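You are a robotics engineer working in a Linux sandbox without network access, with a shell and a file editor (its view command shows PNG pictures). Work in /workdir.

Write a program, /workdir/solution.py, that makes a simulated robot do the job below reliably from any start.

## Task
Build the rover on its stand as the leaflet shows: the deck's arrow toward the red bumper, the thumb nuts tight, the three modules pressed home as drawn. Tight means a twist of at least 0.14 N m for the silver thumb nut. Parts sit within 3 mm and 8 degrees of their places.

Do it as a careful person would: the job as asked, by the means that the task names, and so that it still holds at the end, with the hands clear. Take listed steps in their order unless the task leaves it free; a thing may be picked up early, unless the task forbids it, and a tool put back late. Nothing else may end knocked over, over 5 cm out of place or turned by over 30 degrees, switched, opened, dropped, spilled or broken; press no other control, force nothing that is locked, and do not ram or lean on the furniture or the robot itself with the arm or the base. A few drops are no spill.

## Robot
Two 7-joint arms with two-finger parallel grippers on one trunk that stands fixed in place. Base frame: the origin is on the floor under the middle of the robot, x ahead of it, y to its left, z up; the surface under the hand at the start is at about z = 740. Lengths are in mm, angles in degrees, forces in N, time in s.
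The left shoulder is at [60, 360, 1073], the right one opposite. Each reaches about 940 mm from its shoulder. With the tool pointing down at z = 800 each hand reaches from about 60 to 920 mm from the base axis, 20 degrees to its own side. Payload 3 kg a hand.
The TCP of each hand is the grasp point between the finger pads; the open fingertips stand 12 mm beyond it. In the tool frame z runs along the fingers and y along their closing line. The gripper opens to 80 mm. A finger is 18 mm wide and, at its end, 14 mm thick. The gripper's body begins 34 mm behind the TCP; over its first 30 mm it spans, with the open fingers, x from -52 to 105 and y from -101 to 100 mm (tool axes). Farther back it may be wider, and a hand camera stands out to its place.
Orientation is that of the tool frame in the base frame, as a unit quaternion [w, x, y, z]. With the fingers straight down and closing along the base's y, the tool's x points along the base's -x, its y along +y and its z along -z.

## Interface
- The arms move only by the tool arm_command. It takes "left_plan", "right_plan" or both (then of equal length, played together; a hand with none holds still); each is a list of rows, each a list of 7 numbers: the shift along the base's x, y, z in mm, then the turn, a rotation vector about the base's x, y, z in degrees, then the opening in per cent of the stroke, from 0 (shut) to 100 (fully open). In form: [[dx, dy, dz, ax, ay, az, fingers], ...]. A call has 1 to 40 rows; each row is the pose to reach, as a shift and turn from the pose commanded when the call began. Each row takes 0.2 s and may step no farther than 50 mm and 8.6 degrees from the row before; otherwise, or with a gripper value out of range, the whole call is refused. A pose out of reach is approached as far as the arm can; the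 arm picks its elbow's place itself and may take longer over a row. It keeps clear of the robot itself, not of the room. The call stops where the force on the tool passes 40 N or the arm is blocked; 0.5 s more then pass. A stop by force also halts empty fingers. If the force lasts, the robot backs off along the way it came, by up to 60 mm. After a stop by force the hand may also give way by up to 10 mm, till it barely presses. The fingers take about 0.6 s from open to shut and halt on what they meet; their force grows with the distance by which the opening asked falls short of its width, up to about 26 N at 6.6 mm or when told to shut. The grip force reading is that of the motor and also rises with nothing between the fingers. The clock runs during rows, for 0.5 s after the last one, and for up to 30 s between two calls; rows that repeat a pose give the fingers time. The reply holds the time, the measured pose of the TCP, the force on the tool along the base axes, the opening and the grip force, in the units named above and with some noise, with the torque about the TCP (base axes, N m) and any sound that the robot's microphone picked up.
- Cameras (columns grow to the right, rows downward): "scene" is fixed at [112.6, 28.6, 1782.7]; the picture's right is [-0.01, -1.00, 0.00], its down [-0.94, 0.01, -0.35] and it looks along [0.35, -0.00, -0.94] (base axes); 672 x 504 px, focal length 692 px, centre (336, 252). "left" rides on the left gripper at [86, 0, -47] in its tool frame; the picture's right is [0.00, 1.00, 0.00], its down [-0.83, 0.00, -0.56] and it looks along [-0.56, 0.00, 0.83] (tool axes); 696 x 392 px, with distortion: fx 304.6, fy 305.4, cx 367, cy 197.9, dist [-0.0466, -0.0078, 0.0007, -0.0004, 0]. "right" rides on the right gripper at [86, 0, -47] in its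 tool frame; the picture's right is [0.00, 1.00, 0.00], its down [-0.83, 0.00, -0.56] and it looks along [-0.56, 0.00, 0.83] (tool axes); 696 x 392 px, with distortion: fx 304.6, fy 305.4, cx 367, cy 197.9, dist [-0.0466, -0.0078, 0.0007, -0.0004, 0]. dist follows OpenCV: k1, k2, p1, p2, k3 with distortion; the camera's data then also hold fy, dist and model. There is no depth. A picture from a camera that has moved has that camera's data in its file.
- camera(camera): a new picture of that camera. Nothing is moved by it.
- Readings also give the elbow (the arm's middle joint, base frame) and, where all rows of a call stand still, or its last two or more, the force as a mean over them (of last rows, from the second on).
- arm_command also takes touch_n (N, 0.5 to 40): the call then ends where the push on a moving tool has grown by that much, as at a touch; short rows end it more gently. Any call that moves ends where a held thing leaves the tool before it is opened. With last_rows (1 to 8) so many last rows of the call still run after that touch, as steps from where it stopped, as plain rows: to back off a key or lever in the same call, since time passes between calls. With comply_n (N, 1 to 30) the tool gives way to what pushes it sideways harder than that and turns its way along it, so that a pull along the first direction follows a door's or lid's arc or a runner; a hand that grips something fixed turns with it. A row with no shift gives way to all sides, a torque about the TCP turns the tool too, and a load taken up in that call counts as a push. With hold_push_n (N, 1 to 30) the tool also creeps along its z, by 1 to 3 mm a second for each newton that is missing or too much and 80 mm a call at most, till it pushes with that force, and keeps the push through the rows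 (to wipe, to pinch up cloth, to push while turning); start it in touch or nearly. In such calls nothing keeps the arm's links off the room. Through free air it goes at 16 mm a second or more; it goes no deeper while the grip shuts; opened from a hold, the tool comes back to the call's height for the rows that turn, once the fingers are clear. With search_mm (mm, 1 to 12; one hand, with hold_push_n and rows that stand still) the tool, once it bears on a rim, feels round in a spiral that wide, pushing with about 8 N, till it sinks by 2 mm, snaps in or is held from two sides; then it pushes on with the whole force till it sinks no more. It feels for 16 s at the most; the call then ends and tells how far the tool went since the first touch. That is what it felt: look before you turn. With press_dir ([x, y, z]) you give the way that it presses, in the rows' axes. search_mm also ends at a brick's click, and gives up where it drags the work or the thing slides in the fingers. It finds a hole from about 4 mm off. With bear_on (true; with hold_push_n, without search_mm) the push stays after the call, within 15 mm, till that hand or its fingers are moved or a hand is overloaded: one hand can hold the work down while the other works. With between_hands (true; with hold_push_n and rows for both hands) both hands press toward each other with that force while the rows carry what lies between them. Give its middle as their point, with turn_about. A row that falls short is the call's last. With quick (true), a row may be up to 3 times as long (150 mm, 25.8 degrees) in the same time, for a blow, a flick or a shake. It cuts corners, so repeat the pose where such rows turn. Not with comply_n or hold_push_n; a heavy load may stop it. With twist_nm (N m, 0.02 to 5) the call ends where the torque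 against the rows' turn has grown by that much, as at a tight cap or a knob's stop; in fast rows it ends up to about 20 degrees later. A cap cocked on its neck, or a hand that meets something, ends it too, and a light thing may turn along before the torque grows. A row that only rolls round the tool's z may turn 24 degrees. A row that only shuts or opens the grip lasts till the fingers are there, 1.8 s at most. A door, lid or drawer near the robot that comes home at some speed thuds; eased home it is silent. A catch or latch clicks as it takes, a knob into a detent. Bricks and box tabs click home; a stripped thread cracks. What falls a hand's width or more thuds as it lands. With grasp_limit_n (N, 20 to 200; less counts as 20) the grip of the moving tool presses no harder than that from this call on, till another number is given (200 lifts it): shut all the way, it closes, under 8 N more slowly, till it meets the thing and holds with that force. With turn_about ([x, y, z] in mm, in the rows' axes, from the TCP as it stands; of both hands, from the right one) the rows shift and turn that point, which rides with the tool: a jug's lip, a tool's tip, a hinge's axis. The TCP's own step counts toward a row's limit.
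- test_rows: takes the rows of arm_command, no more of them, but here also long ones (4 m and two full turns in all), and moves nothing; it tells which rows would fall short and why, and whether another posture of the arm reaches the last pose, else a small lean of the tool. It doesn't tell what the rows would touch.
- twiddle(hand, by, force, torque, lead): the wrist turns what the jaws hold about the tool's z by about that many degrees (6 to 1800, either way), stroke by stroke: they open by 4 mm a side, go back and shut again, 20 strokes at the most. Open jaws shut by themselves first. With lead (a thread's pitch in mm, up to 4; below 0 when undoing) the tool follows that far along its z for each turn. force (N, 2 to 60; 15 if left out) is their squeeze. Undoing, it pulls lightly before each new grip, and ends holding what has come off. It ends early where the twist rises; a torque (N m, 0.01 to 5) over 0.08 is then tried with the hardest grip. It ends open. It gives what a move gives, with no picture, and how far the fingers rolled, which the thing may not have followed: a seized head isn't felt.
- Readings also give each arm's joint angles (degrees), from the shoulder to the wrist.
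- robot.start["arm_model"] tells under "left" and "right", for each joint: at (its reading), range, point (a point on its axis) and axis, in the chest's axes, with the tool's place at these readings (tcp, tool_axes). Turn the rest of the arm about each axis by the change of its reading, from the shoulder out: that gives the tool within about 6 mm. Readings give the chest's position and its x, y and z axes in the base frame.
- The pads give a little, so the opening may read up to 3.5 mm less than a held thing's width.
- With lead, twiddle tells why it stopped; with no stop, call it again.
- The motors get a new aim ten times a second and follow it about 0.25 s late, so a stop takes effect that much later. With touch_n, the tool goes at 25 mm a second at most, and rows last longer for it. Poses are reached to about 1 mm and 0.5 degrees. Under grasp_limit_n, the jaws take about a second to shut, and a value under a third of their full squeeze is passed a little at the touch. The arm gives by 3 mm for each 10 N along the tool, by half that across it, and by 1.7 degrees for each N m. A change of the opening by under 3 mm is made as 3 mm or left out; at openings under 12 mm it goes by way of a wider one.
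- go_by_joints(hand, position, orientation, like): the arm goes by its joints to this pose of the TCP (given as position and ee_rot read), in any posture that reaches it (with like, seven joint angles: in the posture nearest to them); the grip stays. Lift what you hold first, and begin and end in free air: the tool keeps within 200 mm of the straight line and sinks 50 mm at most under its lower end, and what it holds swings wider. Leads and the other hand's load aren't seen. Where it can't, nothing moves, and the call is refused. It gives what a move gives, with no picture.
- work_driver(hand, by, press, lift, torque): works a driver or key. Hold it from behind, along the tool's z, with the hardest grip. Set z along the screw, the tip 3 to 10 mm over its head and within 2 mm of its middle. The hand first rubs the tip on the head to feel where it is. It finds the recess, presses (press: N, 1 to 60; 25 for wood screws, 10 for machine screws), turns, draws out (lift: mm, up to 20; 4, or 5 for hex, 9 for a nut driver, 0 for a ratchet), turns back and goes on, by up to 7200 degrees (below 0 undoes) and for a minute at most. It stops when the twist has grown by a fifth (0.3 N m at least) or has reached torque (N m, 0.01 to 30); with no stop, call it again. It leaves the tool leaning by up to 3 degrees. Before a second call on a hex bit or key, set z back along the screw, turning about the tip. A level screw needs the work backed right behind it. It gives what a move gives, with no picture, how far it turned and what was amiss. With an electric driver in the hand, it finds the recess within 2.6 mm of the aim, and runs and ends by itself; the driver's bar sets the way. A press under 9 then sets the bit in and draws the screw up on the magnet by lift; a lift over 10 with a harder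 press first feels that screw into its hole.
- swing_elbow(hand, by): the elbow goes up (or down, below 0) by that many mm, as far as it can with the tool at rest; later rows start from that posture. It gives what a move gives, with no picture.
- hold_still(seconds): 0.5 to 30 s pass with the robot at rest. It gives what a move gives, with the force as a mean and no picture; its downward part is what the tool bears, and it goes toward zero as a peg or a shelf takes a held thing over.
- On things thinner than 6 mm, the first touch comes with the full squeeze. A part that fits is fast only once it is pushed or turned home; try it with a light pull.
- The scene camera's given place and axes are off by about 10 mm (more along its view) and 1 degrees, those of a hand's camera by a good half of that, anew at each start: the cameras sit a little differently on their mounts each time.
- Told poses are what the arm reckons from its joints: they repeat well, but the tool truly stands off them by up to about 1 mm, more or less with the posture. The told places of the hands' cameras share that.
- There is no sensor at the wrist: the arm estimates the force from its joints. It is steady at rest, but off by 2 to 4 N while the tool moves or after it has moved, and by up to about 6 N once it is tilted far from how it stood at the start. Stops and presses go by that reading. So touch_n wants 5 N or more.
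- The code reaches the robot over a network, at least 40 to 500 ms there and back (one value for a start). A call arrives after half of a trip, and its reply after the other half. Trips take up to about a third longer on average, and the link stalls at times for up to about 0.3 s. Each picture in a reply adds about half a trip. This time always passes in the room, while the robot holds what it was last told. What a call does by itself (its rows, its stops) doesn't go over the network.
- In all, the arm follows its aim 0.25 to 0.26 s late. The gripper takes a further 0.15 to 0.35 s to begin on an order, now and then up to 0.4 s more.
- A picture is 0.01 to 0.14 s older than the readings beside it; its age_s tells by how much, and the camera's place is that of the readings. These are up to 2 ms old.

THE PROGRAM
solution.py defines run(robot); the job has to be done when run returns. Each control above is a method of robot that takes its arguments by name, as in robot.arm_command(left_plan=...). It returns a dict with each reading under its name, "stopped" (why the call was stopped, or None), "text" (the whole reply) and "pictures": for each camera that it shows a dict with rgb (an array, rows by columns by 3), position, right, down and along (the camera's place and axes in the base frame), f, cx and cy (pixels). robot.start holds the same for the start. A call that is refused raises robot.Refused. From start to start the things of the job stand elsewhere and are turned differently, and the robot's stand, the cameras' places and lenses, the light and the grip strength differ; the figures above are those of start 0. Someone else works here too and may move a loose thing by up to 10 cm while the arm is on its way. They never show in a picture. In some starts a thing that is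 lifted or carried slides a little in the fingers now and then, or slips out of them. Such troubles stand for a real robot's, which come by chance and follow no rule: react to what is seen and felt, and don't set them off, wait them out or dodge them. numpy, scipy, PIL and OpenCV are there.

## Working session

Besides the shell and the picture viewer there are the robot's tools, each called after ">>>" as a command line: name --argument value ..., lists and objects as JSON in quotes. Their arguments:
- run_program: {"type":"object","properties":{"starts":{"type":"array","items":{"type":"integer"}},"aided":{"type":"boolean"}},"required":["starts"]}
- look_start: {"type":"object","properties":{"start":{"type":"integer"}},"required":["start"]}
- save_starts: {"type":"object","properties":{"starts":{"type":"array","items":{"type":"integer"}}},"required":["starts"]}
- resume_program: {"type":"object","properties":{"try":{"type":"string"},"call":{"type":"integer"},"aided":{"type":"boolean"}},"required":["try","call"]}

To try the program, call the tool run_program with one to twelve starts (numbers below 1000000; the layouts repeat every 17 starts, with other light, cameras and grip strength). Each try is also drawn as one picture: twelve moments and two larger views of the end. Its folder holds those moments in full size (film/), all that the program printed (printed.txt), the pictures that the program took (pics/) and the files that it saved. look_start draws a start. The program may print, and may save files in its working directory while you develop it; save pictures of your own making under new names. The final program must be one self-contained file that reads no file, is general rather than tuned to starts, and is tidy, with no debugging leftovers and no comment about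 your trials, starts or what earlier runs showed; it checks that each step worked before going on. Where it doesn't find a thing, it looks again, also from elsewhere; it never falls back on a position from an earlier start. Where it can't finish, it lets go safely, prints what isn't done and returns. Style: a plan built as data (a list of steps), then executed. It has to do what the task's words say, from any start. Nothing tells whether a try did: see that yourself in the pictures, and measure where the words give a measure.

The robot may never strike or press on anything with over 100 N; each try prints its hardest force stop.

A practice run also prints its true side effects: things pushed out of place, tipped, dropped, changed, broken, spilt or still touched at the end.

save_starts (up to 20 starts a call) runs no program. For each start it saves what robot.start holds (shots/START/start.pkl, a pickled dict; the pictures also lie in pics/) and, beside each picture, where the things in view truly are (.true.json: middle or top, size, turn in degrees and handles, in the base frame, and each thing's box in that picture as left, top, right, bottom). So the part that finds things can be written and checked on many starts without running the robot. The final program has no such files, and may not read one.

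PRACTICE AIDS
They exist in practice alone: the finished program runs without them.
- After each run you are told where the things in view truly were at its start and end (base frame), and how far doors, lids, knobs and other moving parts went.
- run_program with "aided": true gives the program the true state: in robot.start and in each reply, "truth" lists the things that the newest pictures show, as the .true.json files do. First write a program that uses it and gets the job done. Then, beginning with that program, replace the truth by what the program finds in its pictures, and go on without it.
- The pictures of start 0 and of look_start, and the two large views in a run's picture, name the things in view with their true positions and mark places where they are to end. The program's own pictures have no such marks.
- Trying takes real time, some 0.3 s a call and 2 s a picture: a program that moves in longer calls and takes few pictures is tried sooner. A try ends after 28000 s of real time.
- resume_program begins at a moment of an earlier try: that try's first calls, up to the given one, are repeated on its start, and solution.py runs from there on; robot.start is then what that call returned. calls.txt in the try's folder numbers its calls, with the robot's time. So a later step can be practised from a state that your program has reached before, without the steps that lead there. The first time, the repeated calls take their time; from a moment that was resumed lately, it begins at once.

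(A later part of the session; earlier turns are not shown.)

>>> run_program --starts '[2,4,5,7,9,13,14,15,16,17]'

```text
start 2: the program crashed; ended at 1739 s after 1004 calls; force stops 0; side effects: none; picture: runs/015_start2/film.png
truly, at the start (base frame, mm): wheel drive middle [288.0, 222.0, 768.0], turned 58.0 degrees; wheel drive middle [422.0, 310.0, 768.0], turned -11.0 degrees; wheel drive middle [352.0, 413.0, 767.0], turned 21.0 degrees; wheel drive middle [547.0, 230.0, 763.0], turned -90.0 degrees; rover battery middle [294.0, 56.0, 757.0], turned 133.0 degrees; deck spacer middle [271.0, -66.0, 760.0], turned -24.0 degrees; deck spacer middle [377.0, -111.0, 760.0], turned 9.0 degrees; deck spacer middle [581.0, -32.0, 752.0], turned -119.0 degrees; deck spacer middle [384.0, -13.0, 760.0], turned -157.0 degrees; rover deck middle [478.0, -223.0, 781.0], turned -90.0 degrees; silver thumb nut middle [535.0, 22.0, 754.0], turned -54.0 degrees; silver thumb nut middle [251.0, 137.0, 750.0], turned 97.0 degrees; silver thumb nut middle [256.0, -140.0, 750.0], turned 95.0 degrees; silver thumb nut middle [300.0, -231.0, 754.0], turned -26.0 degrees; motor driver middle [411.0, -369.0, 750.0], turned 116.0 degrees; rover controller middle [365.0, -218.0, 755.0], turned -144.0 degrees
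truly, at the end (base frame, mm): wheel drive middle [423.0, -52.0, 793.0], turned -90.0 degrees; wheel drive middle [423.0, 116.0, 793.0], turned -90.0 degrees; wheel drive middle [491.0, 116.0, 793.0], turned 90.0 degrees; wheel drive middle [491.0, -52.0, 793.0], turned 90.0 degrees; rover battery middle [457.0, 32.0, 792.0], turned -90.0 degrees; deck spacer middle [422.0, -8.0, 794.0], turned -99.0 degrees; deck spacer middle [422.0, 72.0, 794.0], turned 67.0 degrees; rover deck middle [458.0, 31.0, 827.0], turned -90.0 degrees; silver thumb nut middle [493.0, -8.0, 815.0], turned -101.0 degrees; silver thumb nut middle [421.0, -8.0, 815.0], turned 55.0 degrees; silver thumb nut middle [421.0, 72.0, 815.0], turned 107.0 degrees; silver thumb nut middle [493.0, 72.0, 815.0], turned -99.0 degrees; rover controller middle [458.0, -49.0, 821.0], turned -90.0 degrees; rover chassis middle [457.0, 27.0, 794.0], turned -90.0 degrees; rover work board middle [403.0, 32.0, 758.0], turned -90.0 degrees; leaflet middle [728.0, 79.0, 873.0], turned -87.0 degrees
place the deck: the right hand was stopped on its way
Traceback (most recent call last):
  File "solution.py", line 2284, in run
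    else: _run(robot)
          ~~~~^^^^^^^
  File "solution.py", line 2190, in run
    if not attempt(builder, step) and step.needed:
           ~~~~~~~^^^^^^^^^^^^^^^
  File "solution.py", line 2273, in attempt
    return _attempt(b, step, *a, **k)
  File "solution.py", line 2179, in attempt
    step.action(builder, *step.arguments)
    ~~~~~~~~~~~^^^^^^^^^^^^^^^^^^^^^^^^^^
  File "solution.py", line 2126, in press
    self.approve(seat, [arm.look()] if snapped else [])
    ~~~~~~~~~~~~^^^^^^^^^^^^^^^^^^^^^^^^^^^^^^^^^^^^^^^
  File "solution.py", line 2026, in approve
    findings = [confirm(kind, moved(home, high * Z), views, self.scene.bodies(thing), (1.5, 3))
                ~~~~~~~^^^^^^^^^^^^^^^^^^^^^^^^^^^^^^^^^^^^^^^^^^^^^^^^^^^^^^^^^^^^^^^^^^^^^^^^
  File "solution.py", line 2224, in g
    r = f(*a, **k)
  File "solution.py", line 830, in confirm
    views = best_views(views, spot, min(radius, 30), others, 4)
  File "solution.py", line 710, in best_views
    while len(chosen) < count and worth.max() > 0:
                                  ~~~~~~~~~^^
ValueError: zero-size array to reduction operation maximum which has no identity

start 4: the program ran to its end; ended at 2339 s after 1304 calls; force stops 0; side effects: none; picture: runs/015_start4/film.png
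truly, at the start (base frame, mm): wheel drive middle [365.0, 252.0, 768.0], turned -5.0 degrees; wheel drive middle [339.0, 338.0, 768.0], turned 81.0 degrees; wheel drive middle [617.0, 409.0, 763.0], turned -69.0 degrees; wheel drive middle [535.0, 313.0, 771.0], turned 76.0 degrees; rover battery middle [409.0, 128.0, 757.0], turned -46.0 degrees; deck spacer middle [359.0, -20.0, 760.0], turned 176.0 degrees; deck spacer middle [426.0, -169.0, 760.0], turned 53.0 degrees; deck spacer middle [605.0, -27.0, 746.0], turned 93.0 degrees; deck spacer middle [389.0, -186.0, 760.0], turned -161.0 degrees; rover deck middle [528.0, -173.0, 781.0], turned -90.0 degrees; silver thumb nut middle [307.0, 106.0, 750.0], turned -90.0 degrees; silver thumb nut middle [302.0, -19.0, 750.0], turned -90.0 degrees; silver thumb nut middle [306.0, -103.0, 749.0], turned -92.0 degrees; silver thumb nut middle [342.0, -233.0, 754.0], turned -131.0 degrees; motor driver middle [408.0, -237.0, 757.0], turned -60.0 degrees; rover controller middle [388.0, -373.0, 746.0], turned 176.0 degrees
truly, at the end (base frame, mm): wheel drive middle [474.0, 165.0, 793.0], turned -90.0 degrees; wheel drive middle [474.0, -3.0, 793.0], turned -90.0 degrees; wheel drive middle [541.0, -3.0, 793.0], turned 90.0 degrees; wheel drive middle [541.0, 165.0, 793.0], turned 90.0 degrees; deck spacer middle [472.0, 122.0, 794.0], turned -177.0 degrees; rover deck middle [509.0, 82.0, 827.0], turned -90.0 degrees; silver thumb nut middle [472.0, 121.0, 815.0], turned 68.0 degrees; silver thumb nut middle [472.0, 41.0, 815.0], turned -60.0 degrees; silver thumb nut middle [544.0, 121.0, 815.0], turned -98.0 degrees; silver thumb nut middle [544.0, 41.0, 815.0], turned -168.0 degrees; motor driver middle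 [509.0, 160.0, 821.0], turned -90.0 degrees; rover controller middle [509.0, 2.0, 817.0], turned -90.0 degrees; range sensor middle [508.0, 80.0, 856.0], turned -90.0 degrees
make room round the chassis: the spacer lies otherwise than it seemed
place the battery: the battery isn't where it was
place the motor driver: the motor driver doesn't sit in its place
The rover is built.

start 5: the program ran to its end; ended at 1997 s after 1435 calls; force stops 0; side effects: none; picture: runs/015_start5/film.png
truly, at the start (base frame, mm): wheel drive middle [573.0, 289.0, 768.0], turned 59.0 degrees; wheel drive middle [469.0, 164.0, 768.0], turned 134.0 degrees; wheel drive middle [510.0, 34.0, 768.0], turned -141.0 degrees; wheel drive middle [721.0, 130.0, 763.0], turned -77.0 degrees; rover battery middle [430.0, -58.0, 757.0], turned -73.0 degrees; deck spacer middle [420.0, -177.0, 760.0], turned 1.0 degrees; deck spacer middle [504.0, -330.0, 760.0], turned -33.0 degrees; deck spacer middle [527.0, -247.0, 760.0], turned 69.0 degrees; deck spacer middle [626.0, -447.0, 760.0], turned -179.0 degrees; rover deck middle [628.0, -323.0, 781.0], turned -90.0 degrees; silver thumb nut middle [401.0, 151.0, 750.0], turned -86.0 degrees; silver thumb nut middle [417.0, -125.0, 754.0], turned -113.0 degrees; silver thumb nut middle [466.0, -279.0, 754.0], turned -13.0 degrees; silver thumb nut middle [414.0, 106.0, 754.0], turned -169.0 degrees; motor driver middle [555.0, -298.0, 757.0], turned 19.0 degrees; rover controller middle [730.0, -189.0, 746.0], turned -129.0 degrees
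truly, at the end (base frame, mm): wheel drive middle [574.0, 16.0, 793.0], turned -90.0 degrees; wheel drive middle [643.0, 16.0, 793.0], turned 90.0 degrees; wheel drive middle [642.0, -152.0, 793.0], turned 90.0 degrees; wheel drive middle [575.0, -152.0, 793.0], turned -90.0 degrees; rover battery middle [608.0, -68.0, 792.0], turned -90.0 degrees; deck spacer middle [573.0, -28.0, 794.0], turned -31.0 degrees; deck spacer middle [644.0, -28.0, 794.0], turned 121.0 degrees; rover deck middle [608.0, -69.0, 827.0], turned -90.0 degrees; silver thumb nut middle [572.0, -108.0, 815.0], turned -150.0 degrees; silver thumb nut middle [644.0, -28.0, 815.0], turned -168.0 degrees; silver thumb nut middle [644.0, -108.0, 815.0], turned -75.0 degrees; silver thumb nut middle [572.0, -28.0, 815.0], turned 57.0 degrees; motor driver middle [608.0, 9.0, 820.0], turned -90.0 degrees; rover controller middle [609.0, -148.0, 817.0], turned -90.0 degrees; range sensor middle [608.0, -70.0, 856.0], turned -90.0 degrees
make room round the chassis: the controller lies otherwise than it seemed
place the motor driver: the motor driver doesn't sit in its place
place the range sensor: the range sensor isn't where it was
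place the range sensor: the right hand was stopped on its way
The rover is built.

start 7: the program ran to its end; ended at 2474 s after 1710 calls; force stops 0; side effects: none; picture: runs/015_start7/film.png
truly, at the start (base frame, mm): wheel drive middle [555.0, 222.0, 781.0], turned -90.0 degrees; wheel drive middle [679.0, 395.0, 768.0], turned -109.0 degrees; wheel drive middle [756.0, 198.0, 763.0], turned -88.0 degrees; wheel drive middle [484.0, 349.0, 768.0], turned 90.0 degrees; rover battery middle [484.0, 154.0, 757.0], turned 96.0 degrees; deck spacer middle [488.0, -124.0, 760.0], turned 168.0 degrees; deck spacer middle [762.0, -34.0, 752.0], turned 128.0 degrees; deck spacer middle [601.0, -145.0, 760.0], turned -83.0 degrees; deck spacer middle [728.0, -57.0, 760.0], turned 93.0 degrees; rover deck middle [678.0, -223.0, 781.0], turned -90.0 degrees; silver thumb nut middle [476.0, -70.0, 754.0], turned -63.0 degrees; silver thumb nut middle [481.0, 9.0, 754.0], turned -170.0 degrees; silver thumb nut middle [715.0, 7.0, 754.0], turned -66.0 degrees; silver thumb nut middle [473.0, -270.0, 754.0], turned 151.0 degrees; motor driver middle [574.0, -90.0, 758.0], turned -160.0 degrees; rover controller middle [596.0, -250.0, 754.0], turned -179.0 degrees
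truly, at the end (base frame, mm): wheel drive middle [812.0, 89.0, 770.0], turned 93.0 degrees; wheel drive middle [820.0, -79.0, 770.0], turned 93.0 degrees; wheel drive middle [755.0, -82.0, 775.0], turned -87.0 degrees; wheel drive middle [746.0, 86.0, 776.0], turned -86.0 degrees; rover battery middle [783.0, 3.0, 770.0], turned 93.0 degrees; deck spacer middle [750.0, -38.0, 775.0], turned -165.0 degrees; deck spacer middle [745.0, 42.0, 776.0], turned -56.0 degrees; rover deck middle [787.0, 3.0, 804.0], turned -88.0 degrees; silver thumb nut middle [823.0, -34.0, 788.0], turned -146.0 degrees; silver thumb nut middle [819.0, 45.0, 789.0], turned -144.0 degrees; silver thumb nut middle [748.0, 42.0, 797.0], turned -32.0 degrees; silver thumb nut middle [752.0, -38.0, 796.0], turned 77.0 degrees; motor driver middle [783.0, 81.0, 799.0], turned -88.0 degrees; rover controller middle [790.0, -77.0, 794.0], turned -88.0 degrees; range sensor middle [790.0, 2.0, 834.0], turned -89.0 degrees
place the controller: the controller doesn't sit in its place
check the rover: the wheel drive isn't where it was
check the rover: the right hand was stopped on its way
check the rover: the wheel drive isn't where it was
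check the rover: the wheel drive isn't where it was
Not done: check the rover

start 9: the program ran to its end; ended at 1537 s after 1048 calls; force stops 0; side effects: none; picture: runs/015_start9/film.png
truly, at the start (base frame, mm): wheel drive middle [403.0, 203.0, 768.0], turned -93.0 degrees; wheel drive middle [658.0, 218.0, 763.0], turned -42.0 degrees; wheel drive middle [574.0, 184.0, 773.0], turned -99.0 degrees; wheel drive middle [521.0, 407.0, 768.0], turned 9.0 degrees; rover battery middle [398.0, 104.0, 757.0], turned -26.0 degrees; deck spacer middle [364.0, -170.0, 760.0], turned -138.0 degrees; deck spacer middle [489.0, -46.0, 760.0], turned 30.0 degrees; deck spacer middle [437.0, -210.0, 760.0], turned 59.0 degrees; deck spacer middle [433.0, -145.0, 760.0], turned -158.0 degrees; rover deck middle [578.0, -223.0, 781.0], turned -90.0 degrees; silver thumb nut middle [620.0, 16.0, 754.0], turned -76.0 degrees; silver thumb nut middle [355.0, -271.0, 748.0], turned -90.0 degrees; silver thumb nut middle [357.0, -40.0, 750.0], turned 153.0 degrees; silver thumb nut middle [357.0, -311.0, 750.0], turned 93.0 degrees; motor driver middle [498.0, -177.0, 758.0], turned 30.0 degrees; rover controller middle [464.0, -253.0, 758.0], turned -90.0 degrees
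truly, at the end (base frame, mm): wheel drive middle [592.0, 116.0, 793.0], turned 90.0 degrees; wheel drive middle [524.0, 116.0, 793.0], turned -90.0 degrees; wheel drive middle [524.0, -52.0, 793.0], turned -90.0 degrees; wheel drive middle [592.0, -52.0, 793.0], turned 90.0 degrees; deck spacer middle [522.0, 72.0, 794.0], turned 70.0 degrees; rover deck middle [557.0, 31.0, 827.0], turned -90.0 degrees; silver thumb nut middle [593.0, 72.0, 815.0], turned 136.0 degrees; silver thumb nut middle [521.0, 72.0, 815.0], turned 75.0 degrees; silver thumb nut middle [593.0, -8.0, 815.0], turned 75.0 degrees; silver thumb nut middle [521.0, -8.0, 815.0], turned -101.0 degrees; motor driver middle [558.0, 109.0, 821.0], turned -90.0 degrees; rover controller middle [557.0, -49.0, 817.0], turned -90.0 degrees; range sensor middle [557.0, 29.0, 856.0], turned -91.0 degrees
The rover is built.

start 13: the program crashed; ended at 1519 s after 1035 calls; force stops 0; side effects: none; picture: runs/015_start13/film.png
truly, at the start (base frame, mm): wheel drive middle [586.0, 91.0, 765.0], turned 79.0 degrees; wheel drive middle [376.0, 195.0, 768.0], turned -119.0 degrees; wheel drive middle [383.0, 86.0, 779.0], turned -132.0 degrees; wheel drive middle [607.0, 197.0, 763.0], turned -84.0 degrees; rover battery middle [333.0, -66.0, 757.0], turned -1.0 degrees; deck spacer middle [318.0, -231.0, 760.0], turned -110.0 degrees; deck spacer middle [625.0, -184.0, 752.0], turned 121.0 degrees; deck spacer middle [435.0, -486.0, 760.0], turned 32.0 degrees; deck spacer middle [385.0, -231.0, 760.0], turned -58.0 degrees; rover deck middle [528.0, -373.0, 781.0], turned -90.0 degrees; silver thumb nut middle [325.0, -143.0, 754.0], turned -155.0 degrees; silver thumb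 nut middle [351.0, -347.0, 754.0], turned 68.0 degrees; silver thumb nut middle [444.0, -111.0, 754.0], turned -114.0 degrees; silver thumb nut middle [338.0, -471.0, 754.0], turned 86.0 degrees; motor driver middle [627.0, -389.0, 750.0], turned 33.0 degrees; rover controller middle [481.0, -573.0, 746.0], turned -58.0 degrees
truly, at the end (base frame, mm): wheel drive middle [542.0, -34.0, 793.0], turned 90.0 degrees; wheel drive middle [474.0, -35.0, 793.0], turned -90.0 degrees; wheel drive middle [474.0, -202.0, 793.0], turned -90.0 degrees; wheel drive middle [542.0, -202.0, 793.0], turned 91.0 degrees; rover battery middle [508.0, -118.0, 792.0], turned -90.0 degrees; deck spacer middle [472.0, -78.0, 794.0], turned 151.0 degrees; deck spacer middle [472.0, -158.0, 794.0], turned -23.0 degrees; rover deck middle [508.0, -118.0, 827.0], turned -89.0 degrees; silver thumb nut middle [544.0, -78.0, 815.0], turned -166.0 degrees; silver thumb nut middle [544.0, -158.0, 815.0], turned -58.0 degrees; silver thumb nut middle [472.0, -78.0, 815.0], turned 133.0 degrees; silver thumb nut middle [472.0, -158.0, 815.0], turned -6.0 degrees; motor driver middle [627.0, -389.0, 750.0], turned 33.0 degrees; rover controller middle [510.0, -198.0, 821.0], turned -89.0 degrees; range sensor middle [442.0, -358.0, 757.0], turned -46.0 degrees; rover chassis middle [508.0, -123.0, 794.0], turned -90.0 degrees
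place the front left wheel drive: the right hand was stopped on its way
place the deck: the right hand was stopped on its way
Traceback (most recent call last):
  File "solution.py", line 2284, in run
    else: _run(robot)
          ~~~~^^^^^^^
  File "solution.py", line 2190, in run
    if not attempt(builder, step) and step.needed:
           ~~~~~~~^^^^^^^^^^^^^^^
  File "solution.py", line 2273, in attempt
    return _attempt(b, step, *a, **k)
  File "solution.py", line 2179, in attempt
    step.action(builder, *step.arguments)
    ~~~~~~~~~~~^^^^^^^^^^^^^^^^^^^^^^^^^^
  File "solution.py", line 2126, in press
    self.approve(seat, [arm.look()] if snapped else [])
    ~~~~~~~~~~~~^^^^^^^^^^^^^^^^^^^^^^^^^^^^^^^^^^^^^^^
  File "solution.py", line 2026, in approve
    findings = [confirm(kind, moved(home, high * Z), views, self.scene.bodies(thing), (1.5, 3))
                ~~~~~~~^^^^^^^^^^^^^^^^^^^^^^^^^^^^^^^^^^^^^^^^^^^^^^^^^^^^^^^^^^^^^^^^^^^^^^^^
  File "solution.py", line 2224, in g
    r = f(*a, **k)
  File "solution.py", line 830, in confirm
    views = best_views(views, spot, min(radius, 30), others, 4)
  File "solution.py", line 710, in best_views
    while len(chosen) < count and worth.max() > 0:
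                                  ~~~~~~~~~^^
ValueError: zero-size array to reduction operation maximum which has no identity

start 14: the program ran to its end; ended at 1963 s after 1322 calls; force stops 0; side effects: none; picture: runs/015_start14/film.png
truly, at the start (base frame, mm): wheel drive middle [402.0, 200.0, 772.0], turned -10.0 degrees; wheel drive middle [287.0, 41.0, 768.0], turned 133.0 degrees; wheel drive middle [531.0, 225.0, 765.0], turned 75.0 degrees; wheel drive middle [421.0, 350.0, 768.0], turned 101.0 degrees; rover battery middle [280.0, 217.0, 757.0], turned -178.0 degrees; deck spacer middle [324.0, -105.0, 760.0], turned -57.0 degrees; deck spacer middle [582.0, -236.0, 752.0], turned -5.0 degrees; deck spacer middle [563.0, -47.0, 752.0], turned -53.0 degrees; deck spacer middle [463.0, -391.0, 752.0], turned -116.0 degrees; rover deck middle [478.0, -223.0, 781.0], turned -90.0 degrees; silver thumb nut middle [292.0, -165.0, 754.0], turned 108.0 degrees; silver thumb nut middle [539.0, 24.0, 754.0], turned 75.0 degrees; silver thumb nut middle [399.0, 8.0, 754.0], turned -174.0 degrees; silver thumb nut middle [278.0, -277.0, 754.0], turned 126.0 degrees; motor driver middle [351.0, -161.0, 757.0], turned 74.0 degrees; rover controller middle [364.0, -253.0, 758.0], turned -90.0 degrees
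truly, at the end (base frame, mm): wheel drive middle [424.0, 116.0, 793.0], turned -90.0 degrees; wheel drive middle [491.0, 116.0, 793.0], turned 90.0 degrees; wheel drive middle [494.0, -51.0, 793.0], turned 91.0 degrees; wheel drive middle [426.0, -52.0, 793.0], turned -89.0 degrees; rover battery middle [459.0, 32.0, 792.0], turned -89.0 degrees; deck spacer middle [422.0, 72.0, 794.0], turned 28.0 degrees; deck spacer middle [423.0, -8.0, 794.0], turned 15.0 degrees; rover deck middle [459.0, 32.0, 827.0], turned -90.0 degrees; silver thumb nut middle [422.0, 72.0, 815.0], turned 11.0 degrees; silver thumb nut middle [495.0, -8.0, 815.0], turned 147.0 degrees; silver thumb nut middle [494.0, 72.0, 815.0], turned 100.0 degrees; silver thumb nut middle [423.0, -8.0, 815.0], turned 139.0 degrees; motor driver middle [459.0, 110.0, 820.0], turned -90.0 degrees; rover controller middle [460.0, -48.0, 817.0], turned -90.0 degrees; range sensor middle [459.0, 30.0, 856.0], turned -90.0 degrees
place the battery: the right hand was stopped on its way
place the battery: the right hand was stopped on its way
place the battery: the battery isn't where it was
place the rear left spacer: the right hand was stopped on its way
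place the range sensor: the left hand was stopped on its way
The rover is built.

start 15: the program crashed; ended at 2134 s after 1246 calls; force stops 0; side effects: none; picture: runs/015_start15/film.png
truly, at the start (base frame, mm): wheel drive middle [331.0, 145.0, 768.0], turned 131.0 degrees; wheel drive middle [483.0, 296.0, 768.0], turned 20.0 degrees; wheel drive middle [608.0, 299.0, 763.0], turned -85.0 degrees; wheel drive middle [523.0, 395.0, 768.0], turned -15.0 degrees; rover battery middle [330.0, 302.0, 757.0], turned 150.0 degrees; deck spacer middle [319.0, 87.0, 760.0], turned 3.0 degrees; deck spacer middle [447.0, -130.0, 760.0], turned 144.0 degrees; deck spacer middle [381.0, -113.0, 760.0], turned 163.0 degrees; deck spacer middle [624.0, -128.0, 752.0], turned 71.0 degrees; rover deck middle [528.0, -223.0, 781.0], turned -90.0 degrees; silver thumb nut middle [378.0, 7.0, 754.0], turned -128.0 degrees; silver thumb nut middle [599.0, 28.0, 750.0], turned -94.0 degrees; silver thumb nut middle [325.0, -234.0, 754.0], turned -44.0 degrees; silver thumb nut middle [317.0, 12.0, 754.0], turned -16.0 degrees; motor driver middle [416.0, -43.0, 758.0], turned 81.0 degrees; rover controller middle [410.0, -229.0, 755.0], turned -140.0 degrees
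truly, at the end (base frame, mm): wheel drive middle [542.0, 116.0, 793.0], turned 90.0 degrees; wheel drive middle [474.0, 116.0, 793.0], turned -90.0 degrees; wheel drive middle [474.0, -52.0, 793.0], turned -90.0 degrees; wheel drive middle [542.0, -52.0, 793.0], turned 90.0 degrees; deck spacer middle [472.0, 72.0, 794.0], turned 17.0 degrees; deck spacer middle [472.0, -7.0, 794.0], turned 138.0 degrees; rover deck middle [508.0, 33.0, 827.0], turned -90.0 degrees; silver thumb nut middle [544.0, 72.0, 815.0], turned -131.0 degrees; silver thumb nut middle [544.0, -8.0, 815.0], turned 16.0 degrees; silver thumb nut middle [472.0, -8.0, 815.0], turned 99.0 degrees; silver thumb nut middle [472.0, 72.0, 815.0], turned -104.0 degrees; motor driver middle [416.0, -42.0, 758.0], turned 81.0 degrees; rover controller middle [509.0, -47.0, 820.0], turned -90.0 degrees; rover chassis middle [508.0, 27.0, 794.0], turned -90.0 degrees; rover work board middle [453.0, 33.0, 758.0], turned -90.0 degrees; leaflet middle [776.0, 107.0, 873.0], turned -91.0 degrees
place the controller: the controller isn't where it was
Traceback (most recent call last):
  File "solution.py", line 2284, in run
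    else: _run(robot)
          ~~~~^^^^^^^
  File "solution.py", line 2190, in run
    if not attempt(builder, step) and step.needed:
           ~~~~~~~^^^^^^^^^^^^^^^
  File "solution.py", line 2273, in attempt
    return _attempt(b, step, *a, **k)
  File "solution.py", line 2179, in attempt
    step.action(builder, *step.arguments)
    ~~~~~~~~~~~^^^^^^^^^^^^^^^^^^^^^^^^^^
  File "solution.py", line 2126, in press
    self.approve(seat, [arm.look()] if snapped else [])
    ~~~~~~~~~~~~^^^^^^^^^^^^^^^^^^^^^^^^^^^^^^^^^^^^^^^
  File "solution.py", line 2026, in approve
    findings = [confirm(kind, moved(home, high * Z), views, self.scene.bodies(thing), (1.5, 3))
                ~~~~~~~^^^^^^^^^^^^^^^^^^^^^^^^^^^^^^^^^^^^^^^^^^^^^^^^^^^^^^^^^^^^^^^^^^^^^^^^
  File "solution.py", line 2224, in g
    r = f(*a, **k)
  File "solution.py", line 830, in confirm
    views = best_views(views, spot, min(radius, 30), others, 4)
  File "solution.py", line 710, in best_views
    while len(chosen) < count and worth.max() > 0:
                                  ~~~~~~~~~^^
ValueError: zero-size array to reduction operation maximum which has no identity

start 16: the program ran to its end; ended at 1882 s after 1198 calls; force stops 0; side effects: none; picture: runs/015_start16/film.png
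truly, at the start (base frame, mm): wheel drive middle [538.0, 196.0, 773.0], turned -24.0 degrees; wheel drive middle [421.0, 325.0, 768.0], turned -116.0 degrees; wheel drive middle [571.0, 351.0, 768.0], turned 61.0 degrees; wheel drive middle [650.0, 195.0, 765.0], turned 139.0 degrees; rover battery middle [452.0, 84.0, 757.0], turned -178.0 degrees; deck spacer middle [376.0, 210.0, 760.0], turned 8.0 degrees; deck spacer middle [472.0, -202.0, 760.0], turned -179.0 degrees; deck spacer middle [636.0, -71.0, 760.0], turned -62.0 degrees; deck spacer middle [452.0, -398.0, 760.0], turned 89.0 degrees; rover deck middle [578.0, -273.0, 781.0], turned -90.0 degrees; silver thumb nut middle [495.0, -33.0, 754.0], turned 146.0 degrees; silver thumb nut middle [372.0, 34.0, 754.0], turned 69.0 degrees; silver thumb nut middle [377.0, -151.0, 754.0], turned 57.0 degrees; silver thumb nut middle [357.0, -369.0, 750.0], turned 154.0 degrees; motor driver middle [537.0, -430.0, 750.0], turned 114.0 degrees; rover controller middle [649.0, -234.0, 746.0], turned 0.0 degrees
truly, at the end (base frame, mm): wheel drive middle [524.0, -102.0, 793.0], turned -90.0 degrees; wheel drive middle [524.0, 65.0, 793.0], turned -90.0 degrees; wheel drive middle [592.0, -102.0, 793.0], turned 90.0 degrees; wheel drive middle [591.0, 65.0, 793.0], turned 90.0 degrees; rover battery middle [558.0, -18.0, 792.0], turned -90.0 degrees; deck spacer middle [522.0, 21.0, 794.0], turned 135.0 degrees; deck spacer middle [594.0, -58.0, 794.0], turned -134.0 degrees; deck spacer middle [594.0, 22.0, 794.0], turned -149.0 degrees; rover deck middle [557.0, -18.0, 827.0], turned -90.0 degrees; silver thumb nut middle [594.0, 22.0, 815.0], turned -82.0 degrees; silver thumb nut middle [594.0, -58.0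, 815.0], turned -84.0 degrees; silver thumb nut middle [522.0, 21.0, 815.0], turned -47.0 degrees; silver thumb nut middle [522.0, -59.0, 815.0], turned -4.0 degrees; motor driver middle [557.0, 60.0, 820.0], turned -90.0 degrees; rover controller middle [558.0, -98.0, 818.0], turned -90.0 degrees; range sensor middle [557.0, -20.0, 856.0], turned -91.0 degrees
place the controller: the controller isn't where it was
The rover is built.

start 17: the program ran to its end; ended at 2436 s after 1385 calls; force stops 0; side effects: none; picture: runs/015_start17/film.png
truly, at the start (base frame, mm): wheel drive middle [543.0, 297.0, 768.0], turned -74.0 degrees; wheel drive middle [450.0, 284.0, 768.0], turned -122.0 degrees; wheel drive middle [660.0, 140.0, 763.0], turned -35.0 degrees; wheel drive middle [426.0, 184.0, 768.0], turned 38.0 degrees; rover battery middle [467.0, 25.0, 757.0], turned -18.0 degrees; deck spacer middle [371.0, -132.0, 760.0], turned -82.0 degrees; deck spacer middle [627.0, -137.0, 760.0], turned -90.0 degrees; deck spacer middle [478.0, -243.0, 760.0], turned -12.0 degrees; deck spacer middle [693.0, -418.0, 752.0], turned 34.0 degrees; rover deck middle [578.0, -323.0, 781.0], turned -90.0 degrees; silver thumb nut middle [352.0, 109.0, 750.0], turned 91.0 degrees; silver thumb nut middle [405.0, -285.0, 754.0], turned -3.0 degrees; silver thumb nut middle [427.0, -137.0, 754.0], turned -80.0 degrees; silver thumb nut middle [500.0, -105.0, 754.0], turned 88.0 degrees; motor driver middle [494.0, -294.0, 757.0], turned 31.0 degrees; rover controller middle [483.0, -177.0, 754.0], turned -7.0 degrees
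truly, at the end (base frame, mm): wheel drive middle [591.0, -151.0, 793.0], turned 90.0 degrees; wheel drive middle [524.0, -151.0, 793.0], turned -90.0 degrees; wheel drive middle [524.0, 16.0, 793.0], turned -90.0 degrees; wheel drive middle [591.0, 16.0, 793.0], turned 90.0 degrees; rover battery middle [558.0, -67.0, 791.0], turned -90.0 degrees; deck spacer middle [522.0, -27.0, 794.0], turned 10.0 degrees; deck spacer middle [594.0, -28.0, 794.0], turned -178.0 degrees; deck spacer middle [522.0, -107.0, 794.0], turned 172.0 degrees; rover deck middle [558.0, -67.0, 827.0], turned -90.0 degrees; silver thumb nut middle [522.0, -107.0, 815.0], turned -120.0 degrees; silver thumb nut middle [522.0, -27.0, 815.0], turned 134.0 degrees; silver thumb nut middle [594.0, -27.0, 815.0], turned -132.0 degrees; silver thumb nut middle [594.0, -107.0, 815.0], turned 61.0 degrees; motor driver middle [559.0, 11.0, 821.0], turned -90.0 degrees; rover controller middle [558.0, -147.0, 817.0], turned -90.0 degrees; range sensor middle [558.0, -69.0, 856.0], turned -90.0 degrees
place the front left wheel drive: the wheel drive sits badly in the fingers
check the parts under the deck: the battery doesn't sit in its place
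place the controller: the controller isn't where it was
place the range sensor: the range sensor isn't where it was
The rover is built.
```

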